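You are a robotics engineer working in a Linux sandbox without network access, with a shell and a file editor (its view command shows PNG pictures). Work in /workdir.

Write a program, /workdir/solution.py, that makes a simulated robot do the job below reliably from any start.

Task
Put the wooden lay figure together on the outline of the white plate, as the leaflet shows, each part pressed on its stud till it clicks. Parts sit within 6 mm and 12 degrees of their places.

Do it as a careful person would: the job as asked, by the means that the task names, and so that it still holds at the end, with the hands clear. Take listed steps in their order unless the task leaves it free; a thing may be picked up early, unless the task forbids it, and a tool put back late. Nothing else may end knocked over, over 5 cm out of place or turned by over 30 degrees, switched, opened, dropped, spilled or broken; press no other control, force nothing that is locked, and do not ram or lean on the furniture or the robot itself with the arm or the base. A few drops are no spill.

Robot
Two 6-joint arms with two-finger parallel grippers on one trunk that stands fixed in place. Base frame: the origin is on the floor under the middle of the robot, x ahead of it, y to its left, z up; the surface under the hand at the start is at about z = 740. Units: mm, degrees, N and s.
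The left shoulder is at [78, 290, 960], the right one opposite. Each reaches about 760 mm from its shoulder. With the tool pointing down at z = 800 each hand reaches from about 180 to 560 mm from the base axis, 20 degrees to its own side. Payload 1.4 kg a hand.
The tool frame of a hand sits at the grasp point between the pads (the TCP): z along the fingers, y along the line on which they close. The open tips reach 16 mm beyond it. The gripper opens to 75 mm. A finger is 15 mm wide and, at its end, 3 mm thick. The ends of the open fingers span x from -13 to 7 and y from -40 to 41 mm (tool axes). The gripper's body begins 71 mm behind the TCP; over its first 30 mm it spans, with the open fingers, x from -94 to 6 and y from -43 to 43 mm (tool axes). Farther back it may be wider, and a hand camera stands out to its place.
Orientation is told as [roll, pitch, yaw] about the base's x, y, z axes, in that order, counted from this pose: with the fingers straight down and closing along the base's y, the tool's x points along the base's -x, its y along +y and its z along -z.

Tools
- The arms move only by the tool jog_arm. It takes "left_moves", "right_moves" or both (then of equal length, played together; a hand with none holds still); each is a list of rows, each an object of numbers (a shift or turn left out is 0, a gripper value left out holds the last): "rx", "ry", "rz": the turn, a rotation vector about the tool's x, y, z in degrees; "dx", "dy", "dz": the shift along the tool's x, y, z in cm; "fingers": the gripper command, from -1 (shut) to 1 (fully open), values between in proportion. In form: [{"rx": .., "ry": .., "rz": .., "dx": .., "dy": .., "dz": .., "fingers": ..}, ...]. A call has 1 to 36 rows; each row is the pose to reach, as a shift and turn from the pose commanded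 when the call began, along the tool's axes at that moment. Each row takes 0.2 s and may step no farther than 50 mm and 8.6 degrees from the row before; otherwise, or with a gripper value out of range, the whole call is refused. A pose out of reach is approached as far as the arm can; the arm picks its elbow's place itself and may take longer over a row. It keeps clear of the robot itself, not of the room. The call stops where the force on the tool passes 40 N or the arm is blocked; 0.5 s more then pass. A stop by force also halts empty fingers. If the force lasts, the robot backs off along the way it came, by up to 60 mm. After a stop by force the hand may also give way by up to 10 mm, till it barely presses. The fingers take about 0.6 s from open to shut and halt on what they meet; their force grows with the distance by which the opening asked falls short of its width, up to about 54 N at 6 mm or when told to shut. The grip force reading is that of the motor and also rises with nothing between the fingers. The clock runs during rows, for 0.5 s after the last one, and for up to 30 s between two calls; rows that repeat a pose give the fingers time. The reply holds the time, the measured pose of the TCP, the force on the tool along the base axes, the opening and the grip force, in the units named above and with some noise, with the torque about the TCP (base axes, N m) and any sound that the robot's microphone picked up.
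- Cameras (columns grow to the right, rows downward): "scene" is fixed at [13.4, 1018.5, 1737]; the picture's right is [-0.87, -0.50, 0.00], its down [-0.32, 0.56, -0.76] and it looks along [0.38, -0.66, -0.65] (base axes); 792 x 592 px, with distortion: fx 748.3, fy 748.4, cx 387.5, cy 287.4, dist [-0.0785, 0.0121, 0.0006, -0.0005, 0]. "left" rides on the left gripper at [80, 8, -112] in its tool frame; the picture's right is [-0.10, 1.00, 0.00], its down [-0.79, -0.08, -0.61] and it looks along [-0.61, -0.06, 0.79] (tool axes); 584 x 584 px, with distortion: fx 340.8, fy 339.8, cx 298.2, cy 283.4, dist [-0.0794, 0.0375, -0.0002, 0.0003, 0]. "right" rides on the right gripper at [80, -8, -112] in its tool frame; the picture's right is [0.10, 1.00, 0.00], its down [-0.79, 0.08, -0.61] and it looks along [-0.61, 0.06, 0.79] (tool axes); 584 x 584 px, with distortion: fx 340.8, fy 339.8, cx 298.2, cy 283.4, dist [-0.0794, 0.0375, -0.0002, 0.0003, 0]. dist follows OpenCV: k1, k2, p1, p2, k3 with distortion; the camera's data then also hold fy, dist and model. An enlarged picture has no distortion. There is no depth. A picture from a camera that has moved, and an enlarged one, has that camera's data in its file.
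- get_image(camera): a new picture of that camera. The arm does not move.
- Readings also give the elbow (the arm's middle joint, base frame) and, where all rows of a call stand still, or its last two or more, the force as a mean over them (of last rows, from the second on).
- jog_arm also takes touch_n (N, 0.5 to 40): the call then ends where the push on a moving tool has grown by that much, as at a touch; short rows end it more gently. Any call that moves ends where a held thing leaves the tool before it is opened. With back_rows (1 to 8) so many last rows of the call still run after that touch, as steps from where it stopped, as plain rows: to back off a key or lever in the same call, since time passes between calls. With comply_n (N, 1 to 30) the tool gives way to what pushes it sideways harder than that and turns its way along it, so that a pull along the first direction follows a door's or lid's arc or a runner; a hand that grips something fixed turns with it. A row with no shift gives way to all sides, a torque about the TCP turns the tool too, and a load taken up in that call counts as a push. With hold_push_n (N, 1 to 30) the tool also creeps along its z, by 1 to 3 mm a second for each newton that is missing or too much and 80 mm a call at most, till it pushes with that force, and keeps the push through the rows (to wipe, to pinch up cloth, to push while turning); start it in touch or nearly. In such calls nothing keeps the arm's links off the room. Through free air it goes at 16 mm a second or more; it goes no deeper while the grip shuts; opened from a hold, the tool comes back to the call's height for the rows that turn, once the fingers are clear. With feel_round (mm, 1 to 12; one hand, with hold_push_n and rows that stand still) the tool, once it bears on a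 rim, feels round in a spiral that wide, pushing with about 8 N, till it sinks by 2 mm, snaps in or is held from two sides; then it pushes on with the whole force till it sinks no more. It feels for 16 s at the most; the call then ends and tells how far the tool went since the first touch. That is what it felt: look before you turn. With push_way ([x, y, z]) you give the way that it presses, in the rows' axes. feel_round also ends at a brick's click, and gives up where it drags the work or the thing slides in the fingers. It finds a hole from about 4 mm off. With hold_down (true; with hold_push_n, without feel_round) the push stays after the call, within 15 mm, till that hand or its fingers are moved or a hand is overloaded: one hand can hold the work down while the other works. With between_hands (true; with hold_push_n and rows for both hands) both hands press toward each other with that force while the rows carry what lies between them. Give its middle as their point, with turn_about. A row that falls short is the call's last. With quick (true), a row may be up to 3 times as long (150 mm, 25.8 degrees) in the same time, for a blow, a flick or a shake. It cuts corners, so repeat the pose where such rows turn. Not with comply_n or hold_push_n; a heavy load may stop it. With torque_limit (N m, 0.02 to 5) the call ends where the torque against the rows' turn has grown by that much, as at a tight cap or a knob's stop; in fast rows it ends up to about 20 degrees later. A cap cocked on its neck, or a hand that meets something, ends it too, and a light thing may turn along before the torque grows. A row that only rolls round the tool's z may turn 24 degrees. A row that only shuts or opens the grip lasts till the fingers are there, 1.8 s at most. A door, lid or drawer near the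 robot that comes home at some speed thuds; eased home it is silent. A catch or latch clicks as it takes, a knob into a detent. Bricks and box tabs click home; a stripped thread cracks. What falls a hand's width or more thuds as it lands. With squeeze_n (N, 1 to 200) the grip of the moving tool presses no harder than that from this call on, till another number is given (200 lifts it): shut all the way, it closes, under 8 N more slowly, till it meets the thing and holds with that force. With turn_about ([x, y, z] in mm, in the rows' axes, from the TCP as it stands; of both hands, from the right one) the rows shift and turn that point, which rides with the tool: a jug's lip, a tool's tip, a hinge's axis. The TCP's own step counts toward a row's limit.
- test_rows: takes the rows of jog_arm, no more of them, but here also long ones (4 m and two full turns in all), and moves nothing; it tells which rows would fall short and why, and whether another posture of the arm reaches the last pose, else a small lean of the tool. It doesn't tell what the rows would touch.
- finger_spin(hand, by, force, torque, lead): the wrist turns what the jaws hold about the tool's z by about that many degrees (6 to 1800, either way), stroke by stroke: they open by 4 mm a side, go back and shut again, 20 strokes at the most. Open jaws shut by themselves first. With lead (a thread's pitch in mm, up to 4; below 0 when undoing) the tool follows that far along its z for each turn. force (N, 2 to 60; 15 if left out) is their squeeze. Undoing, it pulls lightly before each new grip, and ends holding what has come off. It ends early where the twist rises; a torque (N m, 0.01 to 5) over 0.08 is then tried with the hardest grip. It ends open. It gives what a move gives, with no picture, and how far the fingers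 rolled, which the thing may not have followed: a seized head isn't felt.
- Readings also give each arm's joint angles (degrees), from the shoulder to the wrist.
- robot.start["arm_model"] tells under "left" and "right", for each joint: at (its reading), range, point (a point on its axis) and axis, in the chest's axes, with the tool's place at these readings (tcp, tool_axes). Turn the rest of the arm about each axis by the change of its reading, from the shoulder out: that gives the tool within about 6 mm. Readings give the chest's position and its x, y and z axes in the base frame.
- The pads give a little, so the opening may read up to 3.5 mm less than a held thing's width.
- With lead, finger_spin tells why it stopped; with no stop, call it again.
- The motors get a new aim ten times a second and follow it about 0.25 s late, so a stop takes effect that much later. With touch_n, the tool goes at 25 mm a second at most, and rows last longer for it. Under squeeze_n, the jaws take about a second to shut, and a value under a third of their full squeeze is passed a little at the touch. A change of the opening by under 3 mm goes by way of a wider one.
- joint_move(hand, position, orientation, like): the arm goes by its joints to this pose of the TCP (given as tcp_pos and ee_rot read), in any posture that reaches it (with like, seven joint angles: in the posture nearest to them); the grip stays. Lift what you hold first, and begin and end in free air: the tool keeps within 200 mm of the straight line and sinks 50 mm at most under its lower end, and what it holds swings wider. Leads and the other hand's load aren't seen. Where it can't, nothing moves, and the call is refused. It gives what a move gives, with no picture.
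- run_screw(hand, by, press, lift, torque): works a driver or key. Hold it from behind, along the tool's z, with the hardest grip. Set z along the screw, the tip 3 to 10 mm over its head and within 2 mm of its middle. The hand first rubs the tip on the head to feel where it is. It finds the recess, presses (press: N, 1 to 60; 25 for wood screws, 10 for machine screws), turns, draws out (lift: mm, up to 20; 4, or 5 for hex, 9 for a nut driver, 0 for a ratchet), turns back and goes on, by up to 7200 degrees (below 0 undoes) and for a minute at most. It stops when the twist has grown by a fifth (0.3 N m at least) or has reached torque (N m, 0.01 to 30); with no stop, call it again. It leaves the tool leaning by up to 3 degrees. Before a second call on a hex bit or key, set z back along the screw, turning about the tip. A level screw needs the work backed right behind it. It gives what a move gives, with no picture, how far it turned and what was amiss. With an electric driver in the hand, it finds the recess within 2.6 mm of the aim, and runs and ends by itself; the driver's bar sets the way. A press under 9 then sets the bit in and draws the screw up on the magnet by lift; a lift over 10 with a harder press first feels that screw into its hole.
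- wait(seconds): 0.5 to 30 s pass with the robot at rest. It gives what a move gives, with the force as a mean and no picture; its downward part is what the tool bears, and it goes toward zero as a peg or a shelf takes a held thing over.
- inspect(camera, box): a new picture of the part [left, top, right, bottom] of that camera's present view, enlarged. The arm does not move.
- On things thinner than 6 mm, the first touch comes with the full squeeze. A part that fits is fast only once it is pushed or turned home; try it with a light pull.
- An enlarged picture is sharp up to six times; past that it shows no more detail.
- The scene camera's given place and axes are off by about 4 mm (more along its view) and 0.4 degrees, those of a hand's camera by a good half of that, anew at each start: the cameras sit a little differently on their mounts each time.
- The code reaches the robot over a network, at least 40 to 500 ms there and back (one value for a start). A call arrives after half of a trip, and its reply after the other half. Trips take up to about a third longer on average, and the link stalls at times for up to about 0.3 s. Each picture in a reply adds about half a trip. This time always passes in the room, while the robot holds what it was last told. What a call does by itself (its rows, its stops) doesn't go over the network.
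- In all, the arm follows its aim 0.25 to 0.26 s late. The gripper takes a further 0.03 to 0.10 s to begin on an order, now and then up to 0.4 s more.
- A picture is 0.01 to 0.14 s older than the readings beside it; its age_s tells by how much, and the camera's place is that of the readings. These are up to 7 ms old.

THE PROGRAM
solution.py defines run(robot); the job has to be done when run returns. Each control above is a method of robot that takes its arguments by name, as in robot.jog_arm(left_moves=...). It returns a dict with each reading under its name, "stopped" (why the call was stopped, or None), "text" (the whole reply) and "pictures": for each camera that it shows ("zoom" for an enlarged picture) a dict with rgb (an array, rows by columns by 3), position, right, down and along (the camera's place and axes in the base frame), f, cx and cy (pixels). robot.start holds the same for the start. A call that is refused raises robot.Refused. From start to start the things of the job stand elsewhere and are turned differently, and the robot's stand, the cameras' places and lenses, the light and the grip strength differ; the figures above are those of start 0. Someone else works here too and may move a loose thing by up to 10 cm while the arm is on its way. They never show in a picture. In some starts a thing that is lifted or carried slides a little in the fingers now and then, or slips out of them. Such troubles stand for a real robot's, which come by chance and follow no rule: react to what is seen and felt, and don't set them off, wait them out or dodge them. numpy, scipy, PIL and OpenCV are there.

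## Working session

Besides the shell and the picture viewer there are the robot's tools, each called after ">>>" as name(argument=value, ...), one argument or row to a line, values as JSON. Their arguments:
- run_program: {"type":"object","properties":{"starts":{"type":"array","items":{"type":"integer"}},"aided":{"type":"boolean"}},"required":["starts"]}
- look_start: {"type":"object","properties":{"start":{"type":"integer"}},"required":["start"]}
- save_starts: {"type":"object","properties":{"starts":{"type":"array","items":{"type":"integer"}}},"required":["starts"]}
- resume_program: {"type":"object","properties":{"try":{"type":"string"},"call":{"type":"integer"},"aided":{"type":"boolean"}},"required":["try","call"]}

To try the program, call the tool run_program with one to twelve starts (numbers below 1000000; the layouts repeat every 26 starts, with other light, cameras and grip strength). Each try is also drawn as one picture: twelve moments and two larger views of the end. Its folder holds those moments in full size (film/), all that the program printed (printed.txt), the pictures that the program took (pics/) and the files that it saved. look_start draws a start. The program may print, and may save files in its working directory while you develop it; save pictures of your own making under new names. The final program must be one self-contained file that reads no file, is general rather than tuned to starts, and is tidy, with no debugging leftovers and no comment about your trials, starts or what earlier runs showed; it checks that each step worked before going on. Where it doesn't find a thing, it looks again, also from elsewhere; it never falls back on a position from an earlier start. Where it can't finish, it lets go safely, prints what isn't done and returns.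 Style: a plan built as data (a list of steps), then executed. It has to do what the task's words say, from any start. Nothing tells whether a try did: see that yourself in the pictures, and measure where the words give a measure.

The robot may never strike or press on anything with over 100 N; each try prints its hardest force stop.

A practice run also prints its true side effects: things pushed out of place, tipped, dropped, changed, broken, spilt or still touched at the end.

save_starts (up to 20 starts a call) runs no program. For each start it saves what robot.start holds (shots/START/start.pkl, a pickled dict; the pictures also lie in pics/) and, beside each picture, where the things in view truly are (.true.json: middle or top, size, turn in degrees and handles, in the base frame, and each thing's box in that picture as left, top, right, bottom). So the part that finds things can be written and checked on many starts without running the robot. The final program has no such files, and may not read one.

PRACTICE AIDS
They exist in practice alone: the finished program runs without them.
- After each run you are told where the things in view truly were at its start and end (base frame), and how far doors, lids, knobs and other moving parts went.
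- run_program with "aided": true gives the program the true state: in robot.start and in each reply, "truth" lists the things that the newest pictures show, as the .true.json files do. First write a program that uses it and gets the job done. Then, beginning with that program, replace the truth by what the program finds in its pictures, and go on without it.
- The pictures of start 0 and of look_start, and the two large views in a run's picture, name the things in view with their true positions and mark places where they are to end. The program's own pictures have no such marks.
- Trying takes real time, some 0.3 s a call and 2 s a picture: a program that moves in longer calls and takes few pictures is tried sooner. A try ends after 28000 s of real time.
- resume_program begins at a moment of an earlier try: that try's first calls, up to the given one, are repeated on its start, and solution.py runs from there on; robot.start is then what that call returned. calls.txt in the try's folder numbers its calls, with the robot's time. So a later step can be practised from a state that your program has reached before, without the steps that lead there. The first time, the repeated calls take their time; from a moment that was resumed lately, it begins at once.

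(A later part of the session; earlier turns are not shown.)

>>> run_program(
  starts=[403,404,405,407,408,409,410,411,413,414],
)

```text
start 403: the program ran to its end; ended at 1416 s after 913 calls; force stops 0; side effects: none; picture: runs/052_start403/film.png
truly, at the start (base frame, mm): wooden pelvis middle [605.0, -428.0, 759.0], turned -39.0 degrees; wooden waist middle [700.0, -372.0, 749.0], turned -62.0 degrees; wooden chest middle [612.0, 310.0, 760.0], turned -179.0 degrees; wooden neck middle [684.0, 447.0, 749.0], turned -141.0 degrees; wooden head middle [497.0, 451.0, 755.0], turned 31.0 degrees; pale thigh middle [402.0, 206.0, 759.0], turned -171.0 degrees; pale shin middle [402.0, 86.0, 758.0], turned -177.0 degrees; pale foot middle [752.0, 298.0, 748.0], turned -116.0 degrees; pale upper arm middle [402.0, 265.0, 758.0], turned -144.0 degrees; pale forearm middle [357.0, 18.0, 757.0], turned 150.0 degrees; pale hand middle [402.0, 145.0, 757.0], turned 180.0 degrees; dark thigh middle [377.0, -122.0, 759.0], turned -156.0 degrees; dark shin middle [402.0, -284.0, 758.0], turned -173.0 degrees; dark foot middle [410.0, -45.0, 757.0], turned 164.0 degrees; dark upper arm middle [599.0, -332.0, 758.0], turned 115.0 degrees; dark forearm middle [356.0, -376.0, 757.0], turned -21.0 degrees
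truly, at the end (base frame, mm): wooden pelvis middle [580.0, 5.0, 768.0], turned -90.0 degrees; wooden waist middle [581.0, 51.0, 768.0], turned -90.0 degrees; wooden chest middle [582.0, 101.0, 769.0], turned -89.0 degrees; wooden neck middle [581.0, 148.0, 766.0], turned -91.0 degrees; wooden head middle [578.0, 182.0, 769.0], turned -89.0 degrees; pale thigh middle [556.0, -63.0, 768.0], turned -90.0 degrees; pale shin middle [547.0, -145.0, 767.0], turned -90.0 degrees; pale foot middle [540.0, -201.0, 766.0], turned -89.0 degrees; pale upper arm middle [525.0, 89.0, 767.0], turned -90.0 degrees; pale forearm middle [510.0, 37.0, 766.0], turned -90.0 degrees; pale hand middle [512.0, -11.0, 766.0], turned -89.0 degrees; dark thigh middle [611.0, -61.0, 768.0], turned -90.0 degrees; dark shin middle [620.0, -141.0, 767.0], turned -90.0 degrees; dark foot middle [619.0, -197.0, 766.0], turned -89.0 degrees; dark upper arm middle [640.0, 91.0, 767.0], turned -89.0 degrees; dark forearm middle [652.0, 42.0, 766.0], turned -88.0 degrees
18 of 18 parts are on their studs; 0 of them didn't click.

start 404: the program ran to its end; ended at 1558 s after 1024 calls; force stops 0; side effects: none; picture: runs/052_start404/film.png
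truly, at the start (base frame, mm): wooden pelvis middle [639.0, -366.0, 759.0], turned 101.0 degrees; wooden waist middle [740.0, -353.0, 755.0], turned 76.0 degrees; wooden chest middle [730.0, 255.0, 760.0], turned 95.0 degrees; wooden neck middle [371.0, 126.0, 748.0], turned 66.0 degrees; wooden head middle [499.0, 359.0, 760.0], turned -92.0 degrees; pale thigh middle [606.0, 445.0, 750.0], turned 122.0 degrees; pale shin middle [452.0, 36.0, 758.0], turned -177.0 degrees; pale foot middle [447.0, 385.0, 757.0], turned -76.0 degrees; pale upper arm middle [379.0, 271.0, 754.0], turned -29.0 degrees; pale forearm middle [387.0, -70.0, 756.0], turned 127.0 degrees; pale hand middle [452.0, 95.0, 757.0], turned 180.0 degrees; dark thigh middle [452.0, -216.0, 759.0], turned 162.0 degrees; dark shin middle [439.0, -326.0, 758.0], turned -65.0 degrees; dark foot middle [460.0, -95.0, 757.0], turned 164.0 degrees; dark upper arm middle [452.0, -155.0, 758.0], turned 141.0 degrees; dark forearm middle [419.0, -428.0, 757.0], turned 151.0 degrees
truly, at the end (base frame, mm): wooden pelvis middle [627.0, -43.0, 768.0], turned -89.0 degrees; wooden waist middle [627.0, 3.0, 768.0], turned -89.0 degrees; wooden chest middle [629.0, 53.0, 769.0], turned -90.0 degrees; wooden neck middle [627.0, 100.0, 766.0], turned -87.0 degrees; wooden head middle [623.0, 134.0, 769.0], turned -89.0 degrees; pale thigh middle [604.0, -111.0, 768.0], turned -89.0 degrees; pale shin middle [596.0, -193.0, 767.0], turned -89.0 degrees; pale foot middle [589.0, -249.0, 766.0], turned -88.0 degrees; pale upper arm middle [573.0, 41.0, 767.0], turned -89.0 degrees; pale forearm middle [557.0, -11.0, 766.0], turned -89.0 degrees; pale hand middle [560.0, -59.0, 766.0], turned -90.0 degrees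; dark thigh middle [659.0, -109.0, 768.0], turned -89.0 degrees; dark shin middle [668.0, -188.0, 767.0], turned -90.0 degrees; dark foot middle [668.0, -244.0, 766.0], turned -88.0 degrees; dark upper arm middle [687.0, 43.0, 767.0], turned -89.0 degrees; dark forearm middle [699.0, -6.0, 766.0], turned -88.0 degrees
18 of 18 parts are on their studs; 0 of them didn't click.

start 405: the program ran to its end; ended at 1354 s after 889 calls; force stops 0; side effects: none; picture: runs/052_start405/film.png
truly, at the start (base frame, mm): wooden pelvis middle [540.0, -354.0, 759.0], turned -80.0 degrees; wooden waist middle [643.0, -472.0, 758.0], turned 5.0 degrees; wooden chest middle [700.0, 311.0, 760.0], turned -22.0 degrees; wooden neck middle [529.0, 303.0, 757.0], turned -140.0 degrees; wooden head middle [588.0, 358.0, 760.0], turned -95.0 degrees; pale thigh middle [452.0, 156.0, 759.0], turned -171.0 degrees; pale shin middle [370.0, 322.0, 748.0], turned 92.0 degrees; pale foot middle [370.0, 217.0, 748.0], turned 136.0 degrees; pale upper arm middle [542.0, 230.0, 758.0], turned -78.0 degrees; pale forearm middle [469.0, -28.0, 757.0], turned -4.0 degrees; pale hand middle [366.0, 120.0, 748.0], turned -75.0 degrees; dark thigh middle [452.0, -216.0, 759.0], turned 162.0 degrees; dark shin middle [415.0, -491.0, 758.0], turned -85.0 degrees; dark foot middle [361.0, -371.0, 748.0], turned 47.0 degrees; dark upper arm middle [452.0, -155.0, 758.0], turned 141.0 degrees; dark forearm middle [702.0, -375.0, 757.0], turned -31.0 degrees
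truly, at the end (base frame, mm): wooden pelvis middle [627.0, -47.0, 768.0], turned -90.0 degrees; wooden waist middle [628.0, -2.0, 768.0], turned -90.0 degrees; wooden chest middle [629.0, 48.0, 769.0], turned -89.0 degrees; wooden neck middle [628.0, 95.0, 766.0], turned -90.0 degrees; wooden head middle [625.0, 130.0, 769.0], turned -89.0 degrees; pale thigh middle [604.0, -115.0, 768.0], turned -89.0 degrees; pale shin middle [596.0, -197.0, 767.0], turned -89.0 degrees; pale foot middle [588.0, -253.0, 766.0], turned -90.0 degrees; pale upper arm middle [572.0, 37.0, 767.0], turned -90.0 degrees; pale forearm middle [557.0, -15.0, 766.0], turned -90.0 degrees; pale hand middle [559.0, -63.0, 766.0], turned -89.0 degrees; dark thigh middle [659.0, -114.0, 768.0], turned -89.0 degrees; dark shin middle [667.0, -193.0, 767.0], turned -89.0 degrees; dark foot middle [668.0, -249.0, 766.0], turned -89.0 degrees; dark upper arm middle [687.0, 39.0, 767.0], turned -90.0 degrees; dark forearm middle [698.0, -10.0, 766.0], turned -89.0 degrees
Setback: the dark upper arm slipped out of the fingers.
18 of 18 parts are on their studs; 0 of them didn't click.

start 407: the program ran to its end; ended at 1703 s after 861 calls; force stops 0; side effects: none; picture: runs/052_start407/film.png
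truly, at the start (base frame, mm): wooden pelvis middle [695.0, -349.0, 759.0], turned -75.0 degrees; wooden waist middle [398.0, -366.0, 758.0], turned -132.0 degrees; wooden chest middle [687.0, 305.0, 760.0], turned -151.0 degrees; wooden neck middle [489.0, 189.0, 757.0], turned -133.0 degrees; wooden head middle [461.0, 415.0, 760.0], turned -8.0 degrees; pale thigh middle [641.0, 454.0, 754.0], turned -160.0 degrees; pale shin middle [452.0, 86.0, 758.0], turned -177.0 degrees; pale foot middle [456.0, 352.0, 757.0], turned -131.0 degrees; pale upper arm middle [452.0, 265.0, 758.0], turned -144.0 degrees; pale forearm middle [452.0, 25.0, 757.0], turned 176.0 degrees; pale hand middle [452.0, 145.0, 757.0], turned -180.0 degrees; dark thigh middle [452.0, -166.0, 759.0], turned 162.0 degrees; dark shin middle [562.0, -313.0, 758.0], turned -18.0 degrees; dark foot middle [425.0, -20.0, 757.0], turned 171.0 degrees; dark upper arm middle [452.0, -105.0, 758.0], turned 141.0 degrees; dark forearm middle [483.0, -430.0, 757.0], turned -72.0 degrees
truly, at the end (base frame, mm): wooden pelvis middle [625.0, -3.0, 768.0], turned -91.0 degrees; wooden waist middle [627.0, 42.0, 768.0], turned -91.0 degrees; wooden chest middle [629.0, 92.0, 769.0], turned -91.0 degrees; wooden neck middle [630.0, 139.0, 766.0], turned -92.0 degrees; wooden head middle [628.0, 174.0, 769.0], turned -91.0 degrees; pale thigh middle [600.0, -71.0, 768.0], turned -91.0 degrees; pale shin middle [590.0, -152.0, 767.0], turned -91.0 degrees; pale foot middle [581.0, -208.0, 766.0], turned -90.0 degrees; pale upper arm middle [573.0, 82.0, 767.0], turned -91.0 degrees; pale forearm middle [556.0, 30.0, 766.0], turned -91.0 degrees; pale hand middle [557.0, -18.0, 766.0], turned -91.0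 degrees; dark thigh middle [655.0, -70.0, 768.0], turned -91.0 degrees; dark shin middle [662.0, -150.0, 767.0], turned -91.0 degrees; dark foot middle [661.0, -206.0, 766.0], turned -90.0 degrees; dark upper arm middle [687.0, 81.0, 767.0], turned -91.0 degrees; dark forearm middle [697.0, 31.0, 766.0], turned -91.0 degrees
18 of 18 parts are on their studs; 0 of them didn't click.

start 408: the program ran to its end; ended at 1510 s after 833 calls; force stops 0; side effects: none; picture: runs/052_start408/film.png
truly, at the start (base frame, mm): wooden pelvis middle [500.0, -292.0, 759.0], turned -148.0 degrees; wooden waist middle [512.0, -210.0, 758.0], turned -177.0 degrees; wooden chest middle [703.0, 400.0, 757.0], turned 94.0 degrees; wooden neck middle [426.0, 497.0, 757.0], turned 0.0 degrees; wooden head middle [524.0, 487.0, 760.0], turned 18.0 degrees; pale thigh middle [346.0, 330.0, 759.0], turned 91.0 degrees; pale shin middle [327.0, 179.0, 753.0], turned 80.0 degrees; pale foot middle [650.0, 500.0, 757.0], turned -143.0 degrees; pale upper arm middle [418.0, 414.0, 758.0], turned -126.0 degrees; pale forearm middle [402.0, 125.0, 757.0], turned 176.0 degrees; pale hand middle [402.0, 245.0, 757.0], turned -180.0 degrees; dark thigh middle [402.0, -66.0, 759.0], turned 162.0 degrees; dark shin middle [675.0, -247.0, 758.0], turned -109.0 degrees; dark foot middle [331.0, 24.0, 748.0], turned 104.0 degrees; dark upper arm middle [418.0, -162.0, 758.0], turned 125.0 degrees; dark forearm middle [331.0, -215.0, 754.0], turned 73.0 degrees
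truly, at the end (base frame, mm): wooden pelvis middle [577.0, 100.0, 768.0], turned -89.0 degrees; wooden waist middle [578.0, 145.0, 768.0], turned -91.0 degrees; wooden chest middle [579.0, 195.0, 769.0], turned -90.0 degrees; wooden neck middle [579.0, 242.0, 766.0], turned -90.0 degrees; wooden head middle [576.0, 277.0, 769.0], turned -90.0 degrees; pale thigh middle [553.0, 32.0, 768.0], turned -91.0 degrees; pale shin middle [543.0, -50.0, 767.0], turned -90.0 degrees; pale foot middle [535.0, -106.0, 766.0], turned -90.0 degrees; pale upper arm middle [523.0, 184.0, 767.0], turned -89.0 degrees; pale forearm middle [507.0, 132.0, 766.0], turned -90.0 degrees; pale hand middle [510.0, 84.0, 766.0], turned -89.0 degrees; dark thigh middle [608.0, 33.0, 768.0], turned -90.0 degrees; dark shin middle [616.0, -46.0, 767.0], turned -90.0 degrees; dark foot middle [615.0, -103.0, 766.0], turned -92.0 degrees; dark upper arm middle [638.0, 185.0, 767.0], turned -89.0 degrees; dark forearm middle [649.0, 136.0, 766.0], turned -90.0 degrees
18 of 18 parts are on their studs; 0 of them didn't click.

start 409: the program ran to its end; ended at 1652 s after 992 calls; force stops 0; side effects: none; picture: runs/052_start409/film.png
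truly, at the start (base frame, mm): wooden pelvis middle [666.0, -227.0, 759.0], turned -12.0 degrees; wooden waist middle [429.0, -303.0, 758.0], turned -9.0 degrees; wooden chest middle [569.0, 605.0, 751.0], turned 110.0 degrees; wooden neck middle [397.0, 181.0, 757.0], turned -54.0 degrees; wooden head middle [403.0, 483.0, 760.0], turned -88.0 degrees; pale thigh middle [402.0, 306.0, 759.0], turned -171.0 degrees; pale shin middle [566.0, 455.0, 758.0], turned 144.0 degrees; pale foot middle [760.0, 402.0, 748.0], turned -62.0 degrees; pale upper arm middle [326.0, 439.0, 749.0], turned -53.0 degrees; pale forearm middle [321.0, -81.0, 748.0], turned -82.0 degrees; pale hand middle [309.0, 322.0, 748.0], turned 91.0 degrees; dark thigh middle [402.0, -65.0, 759.0], turned 162.0 degrees; dark shin middle [402.0, -184.0, 758.0], turned -173.0 degrees; dark foot middle [389.0, 68.0, 757.0], turned 174.0 degrees; dark upper arm middle [402.0, -5.0, 758.0], turned 141.0 degrees; dark forearm middle [546.0, -375.0, 753.0], turned 123.0 degrees
truly, at the end (base frame, mm): wooden pelvis middle [580.0, 99.0, 768.0], turned -91.0 degrees; wooden waist middle [582.0, 144.0, 768.0], turned -90.0 degrees; wooden chest middle [584.0, 194.0, 769.0], turned -91.0 degrees; wooden neck middle [585.0, 241.0, 766.0], turned -91.0 degrees; wooden head middle [582.0, 276.0, 769.0], turned -91.0 degrees; pale thigh middle [554.0, 31.0, 768.0], turned -91.0 degrees; pale shin middle [544.0, -50.0, 767.0], turned -90.0 degrees; pale foot middle [536.0, -106.0, 766.0], turned -93.0 degrees; pale upper arm middle [528.0, 184.0, 767.0], turned -91.0 degrees; pale forearm middle [511.0, 132.0, 766.0], turned -92.0 degrees; pale hand middle [511.0, 84.0, 766.0], turned -91.0 degrees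; dark thigh middle [610.0, 32.0, 768.0], turned -90.0 degrees; dark shin middle [617.0, -48.0, 767.0], turned -91.0 degrees; dark foot middle [615.0, -104.0, 766.0], turned -92.0 degrees; dark upper arm middle [642.0, 183.0, 767.0], turned -91.0 degrees; dark forearm middle [652.0, 133.0, 766.0], turned -92.0 degrees
Setback: the wooden pelvis slipped out of the fingers.
Setback: the wooden waist slipped out of the fingers.
Setback: the pale shin slipped out of the fingers.
18 of 18 parts are on their studs; 0 of them didn't click.

start 410: the program ran to its end; ended at 1920 s after 1001 calls; force stops 0; side effects: none; picture: runs/052_start410/film.png
truly, at the start (base frame, mm): wooden pelvis middle [562.0, -325.0, 759.0], turned -90.0 degrees; wooden waist middle [386.0, -502.0, 749.0], turned -98.0 degrees; wooden chest middle [591.0, 295.0, 760.0], turned 70.0 degrees; wooden neck middle [558.0, 454.0, 748.0], turned 18.0 degrees; wooden head middle [486.0, 403.0, 760.0], turned -11.0 degrees; pale thigh middle [283.0, 385.0, 756.0], turned 81.0 degrees; pale shin middle [352.0, 86.0, 758.0], turned -177.0 degrees; pale foot middle [415.0, 334.0, 757.0], turned -79.0 degrees; pale upper arm middle [340.0, 228.0, 758.0], turned -156.0 degrees; pale forearm middle [347.0, 13.0, 757.0], turned 20.0 degrees; pale hand middle [352.0, 145.0, 757.0], turned 180.0 degrees; dark thigh middle [462.0, -310.0, 759.0], turned -22.0 degrees; dark shin middle [754.0, -272.0, 749.0], turned 72.0 degrees; dark foot middle [360.0, -45.0, 757.0], turned 164.0 degrees; dark upper arm middle [352.0, -105.0, 758.0], turned 141.0 degrees; dark forearm middle [354.0, -303.0, 757.0], turned 135.0 degrees
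truly, at the end (base frame, mm): wooden pelvis middle [529.0, 6.0, 768.0], turned -90.0 degrees; wooden waist middle [530.0, 51.0, 768.0], turned -89.0 degrees; wooden chest middle [530.0, 101.0, 769.0], turned -88.0 degrees; wooden neck middle [529.0, 148.0, 766.0], turned -90.0 degrees; wooden head middle [525.0, 183.0, 769.0], turned -89.0 degrees; pale thigh middle [506.0, -62.0, 768.0], turned -89.0 degrees; pale shin middle [499.0, -144.0, 767.0], turned -89.0 degrees; pale foot middle [492.0, -200.0, 766.0], turned -90.0 degrees; pale upper arm middle [473.0, 89.0, 767.0], turned -90.0 degrees; pale forearm middle [458.0, 37.0, 766.0], turned -88.0 degrees; pale hand middle [462.0, -11.0, 766.0], turned -89.0 degrees; dark thigh middle [561.0, -60.0, 768.0], turned -89.0 degrees; dark shin middle [571.0, -140.0, 767.0], turned -89.0 degrees; dark foot middle [571.0, -196.0, 766.0], turned -89.0 degrees; dark upper arm middle [588.0, 93.0, 767.0], turned -89.0 degrees; dark forearm middle [600.0, 44.0, 766.0], turned -88.0 degrees
Setback: the dark thigh slipped out of the fingers.
Setback: the pale shin slipped out of the fingers.
Setback: the pale upper arm slipped out of the fingers.
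18 of 18 parts are on their studs; 0 of them didn't click.

start 411: the program ran to its end; ended at 1716 s after 905 calls; force stops 0; side effects: none; picture: runs/052_start411/film.png
truly, at the start (base frame, mm): wooden pelvis middle [613.0, -265.0, 759.0], turned 107.0 degrees; wooden waist middle [553.0, -380.0, 752.0], turned -76.0 degrees; wooden chest middle [614.0, 473.0, 760.0], turned -88.0 degrees; wooden neck middle [431.0, 441.0, 757.0], turned 178.0 degrees; wooden head middle [535.0, 562.0, 751.0], turned -151.0 degrees; pale thigh middle [386.0, 319.0, 759.0], turned 115.0 degrees; pale shin middle [346.0, 479.0, 758.0], turned -32.0 degrees; pale foot middle [434.0, 509.0, 757.0], turned -47.0 degrees; pale upper arm middle [485.0, 384.0, 758.0], turned 92.0 degrees; pale forearm middle [568.0, 370.0, 757.0], turned 47.0 degrees; pale hand middle [402.0, 245.0, 757.0], turned -180.0 degrees; dark thigh middle [402.0, -65.0, 759.0], turned 162.0 degrees; dark shin middle [405.0, -346.0, 758.0], turned -13.0 degrees; dark foot middle [349.0, 72.0, 757.0], turned -36.0 degrees; dark upper arm middle [402.0, -5.0, 758.0], turned 141.0 degrees; dark forearm middle [386.0, -238.0, 757.0], turned 121.0 degrees
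truly, at the end (base frame, mm): wooden pelvis middle [578.0, 98.0, 768.0], turned -90.0 degrees; wooden waist middle [580.0, 144.0, 768.0], turned -91.0 degrees; wooden chest middle [582.0, 194.0, 769.0], turned -91.0 degrees; wooden neck middle [582.0, 241.0, 766.0], turned -89.0 degrees; wooden head middle [579.0, 275.0, 769.0], turned -91.0 degrees; pale thigh middle [553.0, 30.0, 768.0], turned -91.0 degrees; pale shin middle [544.0, -51.0, 767.0], turned -90.0 degrees; pale foot middle [535.0, -107.0, 766.0], turned -90.0 degrees; pale upper arm middle [525.0, 183.0, 767.0], turned -91.0 degrees; pale forearm middle [509.0, 132.0, 766.0], turned -90.0 degrees; pale hand middle [510.0, 84.0, 766.0], turned -90.0 degrees; dark thigh middle [609.0, 31.0, 768.0], turned -91.0 degrees; dark shin middle [616.0, -48.0, 767.0], turned -90.0 degrees; dark foot middle [615.0, -104.0, 766.0], turned -92.0 degrees; dark upper arm middle [640.0, 183.0, 767.0], turned -90.0 degrees; dark forearm middle [650.0, 134.0, 766.0], turned -91.0 degrees
18 of 18 parts are on their studs; 0 of them didn't click.

start 413: the program ran to its end; ended at 1848 s after 921 calls; force stops 0; side effects: none; picture: runs/052_start413/film.png
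truly, at the start (base frame, mm): wooden pelvis middle [770.0, -342.0, 750.0], turned 25.0 degrees; wooden waist middle [652.0, -311.0, 758.0], turned 92.0 degrees; wooden chest middle [708.0, 351.0, 760.0], turned 80.0 degrees; wooden neck middle [369.0, 383.0, 750.0], turned 170.0 degrees; wooden head middle [657.0, 492.0, 751.0], turned -123.0 degrees; pale thigh middle [369.0, 226.0, 750.0], turned -80.0 degrees; pale shin middle [524.0, 301.0, 758.0], turned -135.0 degrees; pale foot middle [405.0, 316.0, 757.0], turned 68.0 degrees; pale upper arm middle [478.0, 423.0, 758.0], turned 96.0 degrees; pale forearm middle [452.0, 25.0, 757.0], turned 176.0 degrees; pale hand middle [452.0, 145.0, 757.0], turned -180.0 degrees; dark thigh middle [452.0, -165.0, 759.0], turned 162.0 degrees; dark shin middle [494.0, -446.0, 758.0], turned -60.0 degrees; dark foot middle [373.0, -73.0, 748.0], turned -126.0 degrees; dark upper arm middle [452.0, -105.0, 758.0], turned 141.0 degrees; dark forearm middle [386.0, -355.0, 756.0], turned 33.0 degrees
truly, at the end (base frame, mm): wooden pelvis middle [629.0, 7.0, 768.0], turned -89.0 degrees; wooden waist middle [629.0, 53.0, 768.0], turned -89.0 degrees; wooden chest middle [629.0, 103.0, 769.0], turned -89.0 degrees; wooden neck middle [628.0, 150.0, 766.0], turned -90.0 degrees; wooden head middle [624.0, 184.0, 769.0], turned -88.0 degrees; pale thigh middle [606.0, -61.0, 768.0], turned -89.0 degrees; pale shin middle [599.0, -143.0, 767.0], turned -89.0 degrees; pale foot middle [592.0, -199.0, 766.0], turned -88.0 degrees; pale upper arm middle [573.0, 91.0, 767.0], turned -89.0 degrees; pale forearm middle [558.0, 39.0, 766.0], turned -89.0 degrees; pale hand middle [561.0, -9.0, 766.0], turned -88.0 degrees;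 dark thigh middle [661.0, -59.0, 768.0], turned -88.0 degrees; dark shin middle [671.0, -138.0, 767.0], turned -89.0 degrees; dark foot middle [672.0, -194.0, 766.0], turned -88.0 degrees; dark upper arm middle [688.0, 94.0, 767.0], turned -88.0 degrees; dark forearm middle [699.0, 45.0, 766.0], turned -89.0 degrees
Setback: the pale shin slipped out of the fingers.
18 of 18 parts are on their studs; 0 of them didn't click.

start 414: the program ran to its end; ended at 1383 s after 852 calls; force stops 0; side effects: none; picture: runs/052_start414/film.png
truly, at the start (base frame, mm): wooden pelvis middle [671.0, -347.0, 759.0], turned 63.0 degrees; wooden waist middle [443.0, -395.0, 758.0], turned 47.0 degrees; wooden chest middle [416.0, 496.0, 751.0], turned 47.0 degrees; wooden neck middle [512.0, 323.0, 757.0], turned -44.0 degrees; wooden head middle [428.0, 355.0, 760.0], turned 135.0 degrees; pale thigh middle [402.0, 206.0, 759.0], turned -171.0 degrees; pale shin middle [402.0, 86.0, 758.0], turned -176.0 degrees; pale foot middle [356.0, 318.0, 757.0], turned -66.0 degrees; pale upper arm middle [643.0, 299.0, 758.0], turned 144.0 degrees; pale forearm middle [402.0, 25.0, 757.0], turned 176.0 degrees; pale hand middle [402.0, 145.0, 757.0], turned -180.0 degrees; dark thigh middle [402.0, -165.0, 759.0], turned 162.0 degrees; dark shin middle [428.0, -267.0, 758.0], turned 90.0 degrees; dark foot middle [329.0, -103.0, 749.0], turned -173.0 degrees; dark upper arm middle [402.0, -105.0, 758.0], turned 141.0 degrees; dark forearm middle [485.0, -476.0, 749.0], turned -122.0 degrees
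truly, at the end (base frame, mm): wooden pelvis middle [576.0, -1.0, 768.0], turned -90.0 degrees; wooden waist middle [577.0, 44.0, 768.0], turned -91.0 degrees; wooden chest middle [580.0, 94.0, 769.0], turned -91.0 degrees; wooden neck middle [579.0, 141.0, 766.0], turned -89.0 degrees; wooden head middle [577.0, 176.0, 769.0], turned -91.0 degrees; pale thigh middle [550.0, -69.0, 768.0], turned -91.0 degrees; pale shin middle [541.0, -150.0, 767.0], turned -90.0 degrees; pale foot middle [532.0, -206.0, 766.0], turned -91.0 degrees; pale upper arm middle [523.0, 84.0, 767.0], turned -90.0 degrees; pale forearm middle [507.0, 32.0, 766.0], turned -91.0 degrees; pale hand middle [508.0, -16.0, 766.0], turned -91.0 degrees; dark thigh middle [606.0, -68.0, 768.0], turned -91.0 degrees; dark shin middle [613.0, -147.0, 767.0], turned -91.0 degrees; dark foot middle [612.0, -203.0, 766.0], turned -91.0 degrees; dark upper arm middle [638.0, 84.0, 767.0], turned -91.0 degrees; dark forearm middle [647.0, 34.0, 766.0], turned -91.0 degrees
Setback: the dark hand slipped out of the fingers.
18 of 18 parts are on their studs; 0 of them didn't click.
```

```bash
cd /workdir && cmp solution.py tmp/solution_final_b.py && echo same && cat dev/endcheck.py && cat dev/endsheet.py && head -c 700 tmp/end043.txt; ls runs/052_start403
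```

```text
same
import sys,numpy as np
sys.path.insert(0,'/workdir'); import solution as S
names=["wooden pelvis","wooden waist","wooden chest","wooden neck","wooden head","pale thigh","pale shin","pale foot","pale upper arm","pale forearm","pale hand","dark thigh","dark shin","dark foot","dark upper arm","dark forearm"]
for line in open(sys.argv[1]):
    s,*v=line.split(); v=np.array(v,float).reshape(16,4)
    # plate frame from the rigid fit of all middles; the middles are box middles in the figure's axes
    due=[]
    for n in names:
        c=S.apply(S.PARTS[n].seat,S.PARTS[n].corners); due.append((c.min(0)+c.max(0))/2)
    due=np.array(due); a,b=due[:,:2]-due[:,:2].mean(0),v[:,:2]-v[:,:2].mean(0)
    ang=np.arctan2((a[:,0]*b[:,1]-a[:,1]*b[:,0]).sum(),(a*b).sum()); R=np.array([[np.cos(ang),-np.sin(ang)],[np.sin(ang),np.cos(ang)]])
    e=np.linalg.norm(a@R.T-b,axis=1); t=v[:,3]-np.degrees(ang); z=v[:,2]-758-due[:,2]
    print(s,'heading %.1f  max off %.1f mm (%s)  max turn %.1f  dz %.1f..%.1f'%(np.degrees(ang),e.max(),names[e.argmax()],abs(t).max(),z.min(),z.max()))
import sys,glob,cv2,numpy as np
ims=[];fl=[]
for d in sorted(glob.glob('/workdir/runs/%s_start*'%sys.argv[1])):
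    fs=sorted(glob.glob(d+'/pics/*_zoom.png'),key=lambda f:int(f.split('/')[-1].split('_')[0]))
    im=cv2.resize(cv2.imread(fs[-1]),(480,480)); cv2.putText(im,d.split('/')[-1],(4,16),0,.55,(255,0,0),2); ims.append(im)
    im=cv2.imread(sorted(glob.glob(d+'/film/*.png'))[-1]); h,w=im.shape[:2]
    im=cv2.resize(im[int(.12*h):int(.95*h),int(.05*w):int(.67*w)],(480,480),interpolation=cv2.INTER_CUBIC); cv2.putText(im,d.split('/')[-1],(4,16),0,.55,(255,0,0),2); fl.append(im)
for name,a in (('a',ims),('b',fl)):
    a+=[a[0]*0]*(-len(a)%4)
    cv2.imwrite('/workdir/tmp/%s.jpg'%name,np.vstack([np.hstack(a[i:i+4]) for i in range(0,len(a),4)]))
104 580 98 768 -92 581 143 768 -88 584 193 769 -94 585 240 766 -88 583 275 769 -93 554 30 768 -91 543 -51 767 -91 533 -107 766 -91 529 185 767 -90 511 133 766 -93 512 85 766 -91 609 30 768 -91 615 -49 767 -92 613 -105 766 -91 643 180 767 -90 652 131 766 -92
105 530 -97 768 -90 531 -51 768 -89 532 -1 769 -89 530 46 766 -90 527 81 769 -89 507 -165 768 -89 499 -246 767 -90 491 -303 766 -88 475 -13 767 -89 460 -66 766 -89 463 -114 766 -91 562 -163 768 -89 572 -242 767 -89 572 -298 766 -90 590 -10 767 -88 602 -59 766 -89
106 527 7 768 -88 527 52 768 -89 527 102 769 -89 526 149 766 -88 522 184 769 -89 504 -62 768 -89 497 -144 767 -89 490 -200 766 -90 471 90 767 -89 456 37 766 -89 459 -10 766 -88 5calls.txt
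film
film.png
pics
printed.txt
solution.py
```

```bash
cd /workdir && python dev/endsheet.py 052 && ls -la tmp/a.jpg tmp/b.jpg
```

```text
-rw-r--r-- 1 agent agent 769507 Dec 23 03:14 tmp/a.jpg
-rw-r--r-- 1 agent agent 603044 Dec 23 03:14 tmp/b.jpg
```

```bash
cd /workdir && cat > tmp/end052.txt <<'E'
403 580 5 768 -90 581 51 768 -90 582 101 769 -89 581 148 766 -91 578 182 769 -89 556 -63 768 -90 547 -145 767 -90 540 -201 766 -89 525 89 767 -90 510 37 766 -90 512 -11 766 -89 611 -61 768 -90 620 -141 767 -90 619 -197 766 -89 640 91 767 -89 652 42 766 -88
404 627 -43 768 -89 627 3 768 -89 629 53 769 -90 627 100 766 -87 623 134 769 -89 604 -111 768 -89 596 -193 767 -89 589 -249 766 -88 573 41 767 -89 557 -11 766 -89 560 -59 766 -90 659 -109 768 -89 668 -188 767 -90 668 -244 766 -88 687 43 767 -89 699 -6 766 -88
405 627 -47 768 -90 628 -2 768 -90 629 48 769 -89 628 95 766 -90 625 130 769 -89 604 -115 768 -89 596 -197 767 -89 588 -253 766 -90 572 37 767 -90 557 -15 766 -90 559 -63 766 -89 659 -114 768 -89 667 -193 767 -89 668 -249 766 -89 687 39 767 -90 698 -10 766 -89
407 625 -3 768 -91 627 42 768 -91 629 92 769 -91 630 139 766 -92 628 174 769 -91 600 -71 768 -91 590 -152 767 -91 581 -208 766 -90 573 82 767 -91 556 30 766 -91 557 -18 766 -91 655 -70 768 -91 662 -150 767 -91 661 -206 766 -90 687 81 767 -91 697 31 766 -91
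408 577 100 768 -89 578 145 768 -91 579 195 769 -90 579 242 766 -90 576 277 769 -90 553 32 768 -91 543 -50 767 -90 535 -106 766 -90 523 184 767 -89 507 132 766 -90 510 84 766 -89 608 33 768 -90 616 -46 767 -90 615 -103 766 -92 638 185 767 -89 649 136 766 -90
409 580 99 768 -91 582 144 768 -90 584 194 769 -91 585 241 766 -91 582 276 769 -91 554 31 768 -91 544 -50 767 -90 536 -106 766 -93 528 184 767 -91 511 132 766 -92 511 84 766 -91 610 32 768 -90 617 -48 767 -91 615 -104 766 -92 642 183 767 -91 652 133 766 -92
410 529 6 768 -90 530 51 768 -89 530 101 769 -88 529 148 766 -90 525 183 769 -89 506 -62 768 -89 499 -144 767 -89 492 -200 766 -90 473 89 767 -90 458 37 766 -88 462 -11 766 -89 561 -60 768 -89 571 -140 767 -89 571 -196 766 -89 588 93 767 -89 600 44 766 -88
411 578 98 768 -90 580 144 768 -91 582 194 769 -91 582 241 766 -89 579 275 769 -91 553 30 768 -91 544 -51 767 -90 535 -107 766 -90 525 183 767 -91 509 132 766 -90 510 84 766 -90 609 31 768 -91 616 -48 767 -90 615 -104 766 -92 640 183 767 -90 650 134 766 -91
413 629 7 768 -89 629 53 768 -89 629 103 769 -89 628 150 766 -90 624 184 769 -88 606 -61 768 -89 599 -143 767 -89 592 -199 766 -88 573 91 767 -89 558 39 766 -89 561 -9 766 -88 661 -59 768 -88 671 -138 767 -89 672 -194 766 -88 688 94 767 -88 699 45 766 -89
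414 576 -1 768 -90 577 44 768 -91 580 94 769 -91 579 141 766 -89 577 176 769 -91 550 -69 768 -91 541 -150 767 -90 532 -206 766 -91 523 84 767 -90 507 32 766 -91 508 -16 766 -91 606 -68 768 -91 613 -147 767 -91 612 -203 766 -91 638 84 767 -91 647 34 766 -91
E
python dev/endcheck.py tmp/end052.txt
```

```text
403 heading -89.7  max off 1.3 mm (dark forearm)  max turn 1.7  dz -0.5..0.5
404 heading -89.2  max off 1.2 mm (wooden head)  max turn 2.2  dz -0.5..0.5
405 heading -89.4  max off 0.8 mm (dark shin)  max turn 0.6  dz -0.5..0.5
407 heading -90.9  max off 0.6 mm (wooden head)  max turn 1.1  dz -0.5..0.5
408 heading -90.1  max off 1.0 mm (dark forearm)  max turn 1.9  dz -0.5..0.5
409 heading -91.0  max off 0.9 mm (pale hand)  max turn 2.0  dz -0.5..0.5
410 heading -88.9  max off 0.9 mm (dark forearm)  max turn 1.1  dz -0.5..0.5
411 heading -90.5  max off 0.7 mm (pale thigh)  max turn 1.5  dz -0.5..0.5
413 heading -88.8  max off 0.7 mm (pale forearm)  max turn 1.2  dz -0.5..0.5
414 heading -90.7  max off 0.8 mm (pale thigh)  max turn 1.7  dz -0.5..0.5
```

View /workdir/tmp/a.jpg

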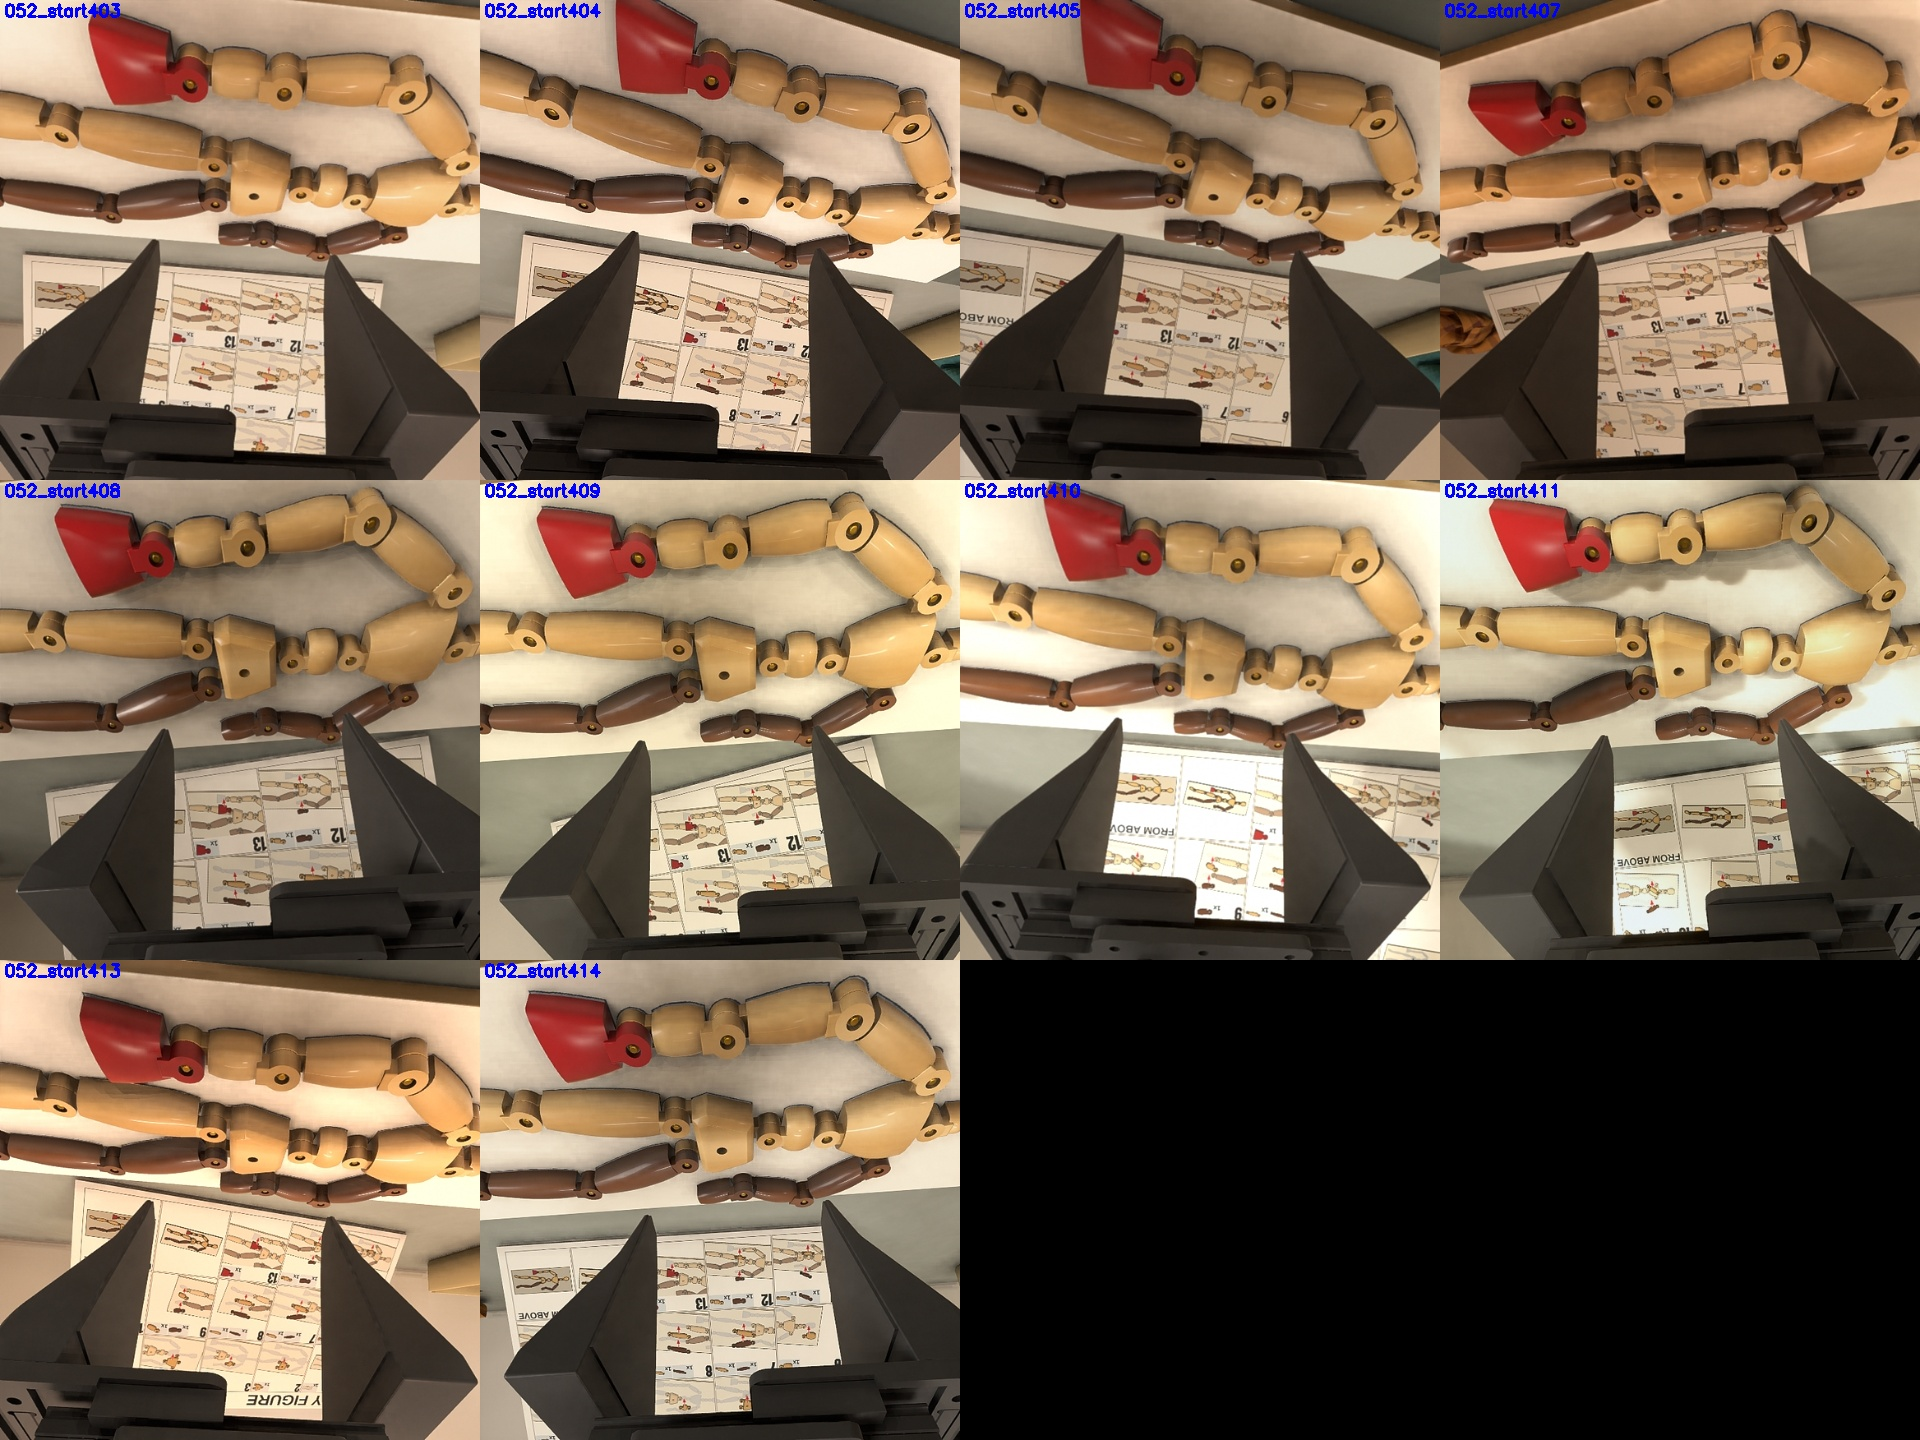

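View /workdir/tmp/b.jpg

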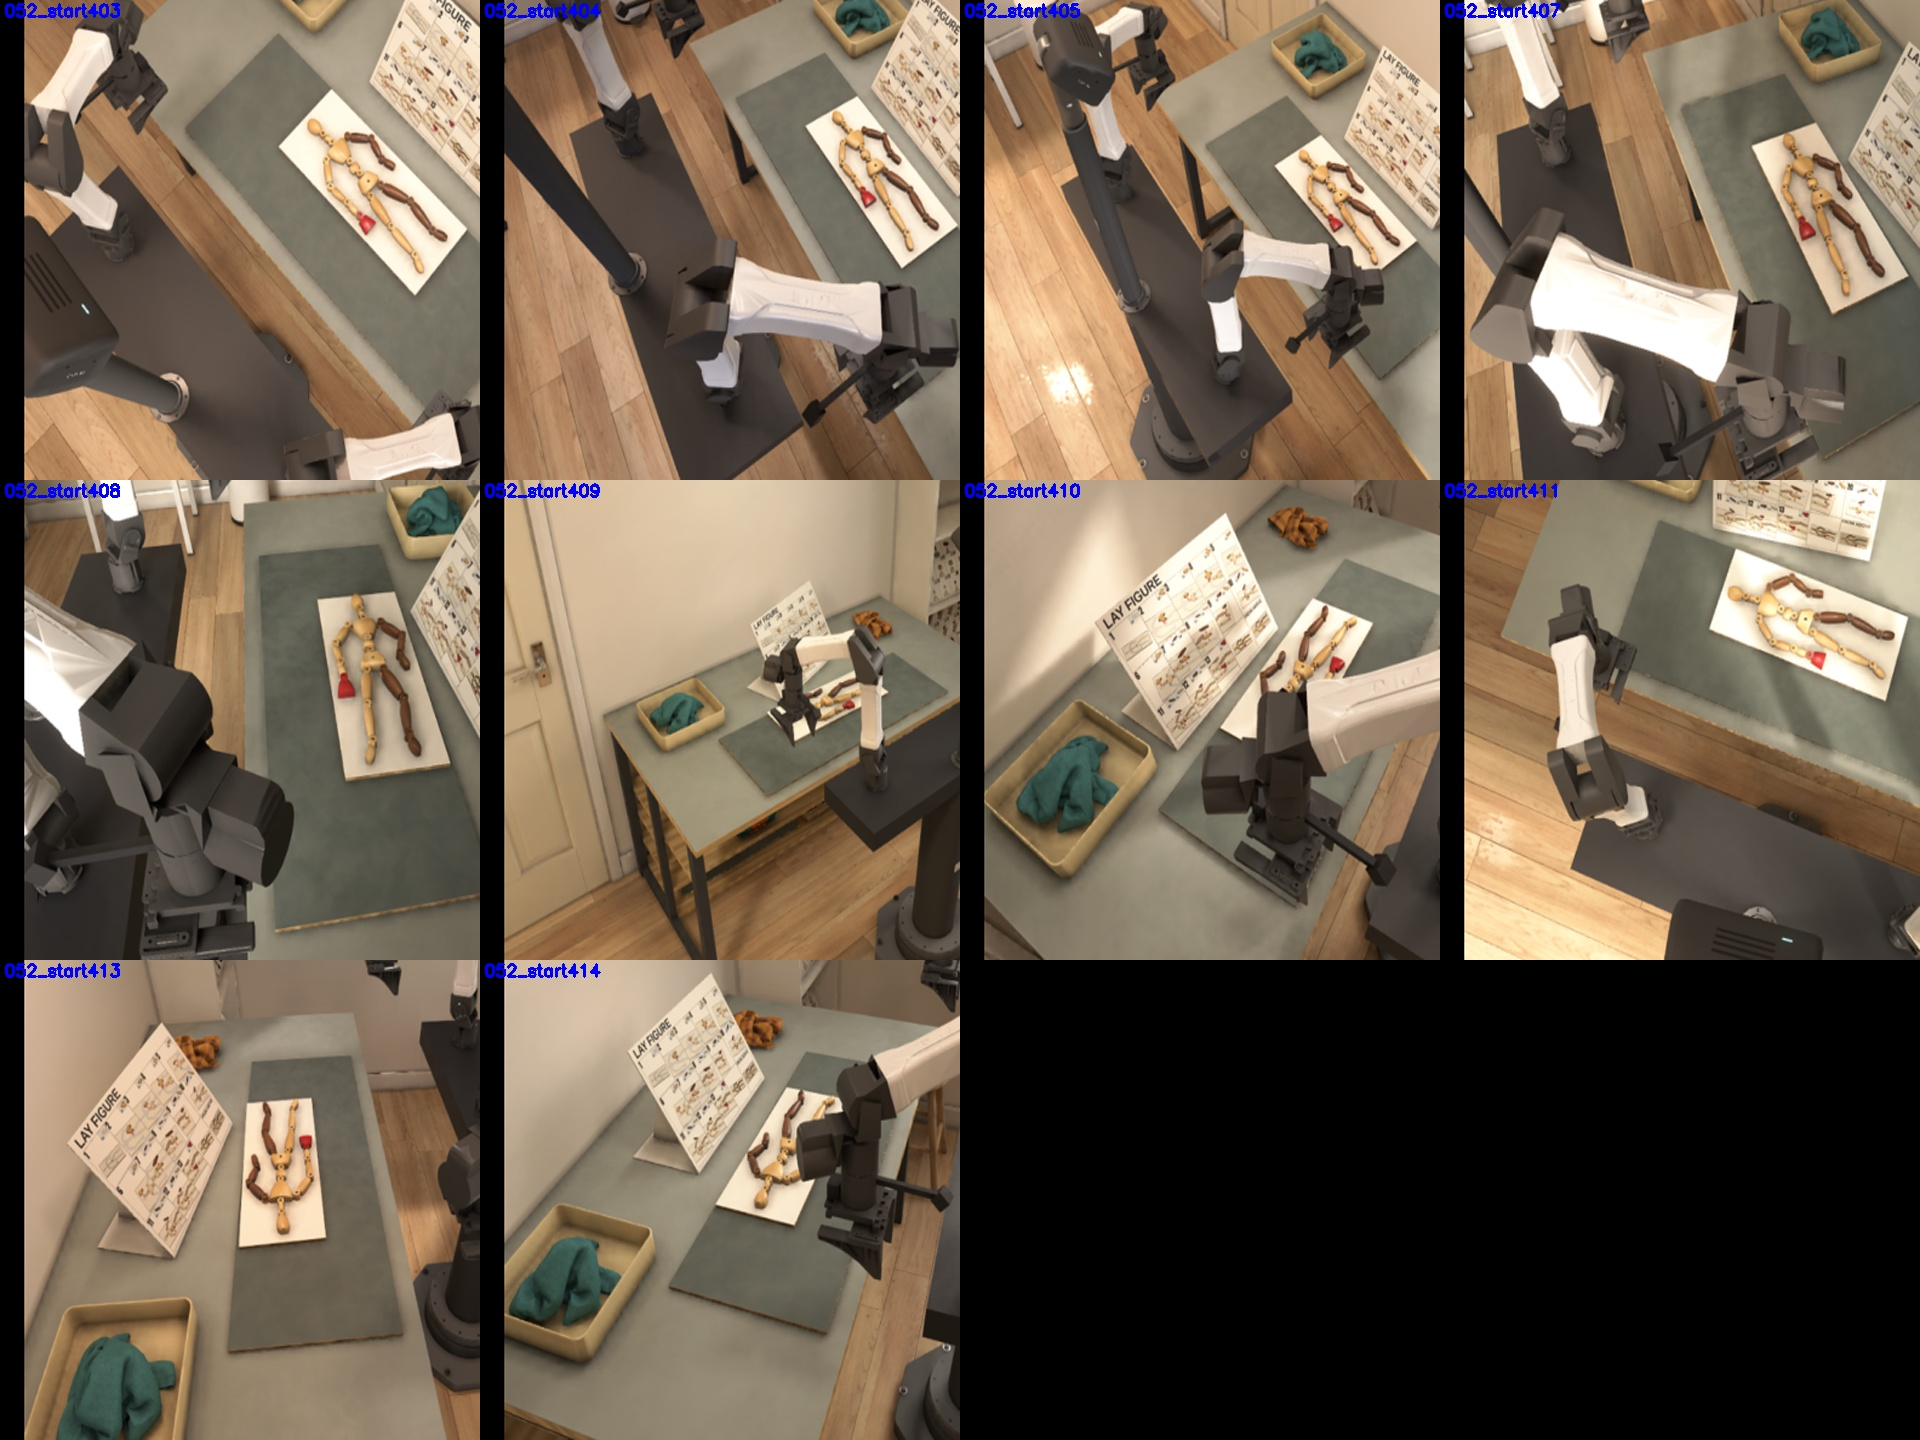

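```bash
cd /workdir && cmp solution.py runs/052_start414/solution.py && echo "solution.py is the file that ran"; sed -n 1,32p solution.py; echo ---; grep -nE "open\(|imread|imwrite|pickle|truth|sys\.path|/workdir|np\.load|TODO|debug" solution.py; echo --- prints; grep -n "print(" solution.py; echo --- comments; grep -niE "#.*\b(trial|run [0-9]|start [0-9]|earlier run|layout)" solution.py; grep -c "^Setback" runs/052_start*/printed.txt
```

```text
solution.py is the file that ran
"""Puts the wooden lay figure together on its plate.

Every part is found by fitting its solid model to the pictures.  The hand camera then tells where the held
part's eye lies against the stud, and the arm is corrected till the two agree before it presses.
Lengths are in mm and angles in degrees; poses are 4 x 4 matrices in the base frame unless said otherwise.
"""
import re
from contextlib import suppress
from dataclasses import dataclass, replace
from functools import cached_property, lru_cache
from itertools import product

import cv2
import numpy as np
from numpy.linalg import inv, norm
from scipy.optimize import linear_sum_assignment
from scipy.spatial import ConvexHull
from scipy.spatial.transform import Rotation

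cv2.setNumThreads(1)

# ------------------------------------------------------------------------------------------------ geometry

X, Y, Z = np.eye(3)
HERE = np.eye(4)


def unit(v):
    v = np.asarray(v, float)
    return v / np.maximum(norm(v, axis=-1, keepdims=True), 1e-12)


---
--- prints
2535:                print(f"Setback: {setback}.")
2549:            print(f"Not done, because {trouble}:", ", ".join(" ".join(left) for left in BUILDING[k:]))
2553:            print(f"Not done, because {trouble}:", *step)
2554:    print(f"{len(job.placed)} of {len(PARTS)} parts are on their studs; {max(job.open_joints(), 0)} of them didn't click.")
--- comments
runs/052_start403/printed.txt:0
runs/052_start404/printed.txt:0
runs/052_start405/printed.txt:1
runs/052_start407/printed.txt:0
runs/052_start408/printed.txt:0
runs/052_start409/printed.txt:3
runs/052_start410/printed.txt:3
runs/052_start411/printed.txt:0
runs/052_start413/printed.txt:1
runs/052_start414/printed.txt:1
```

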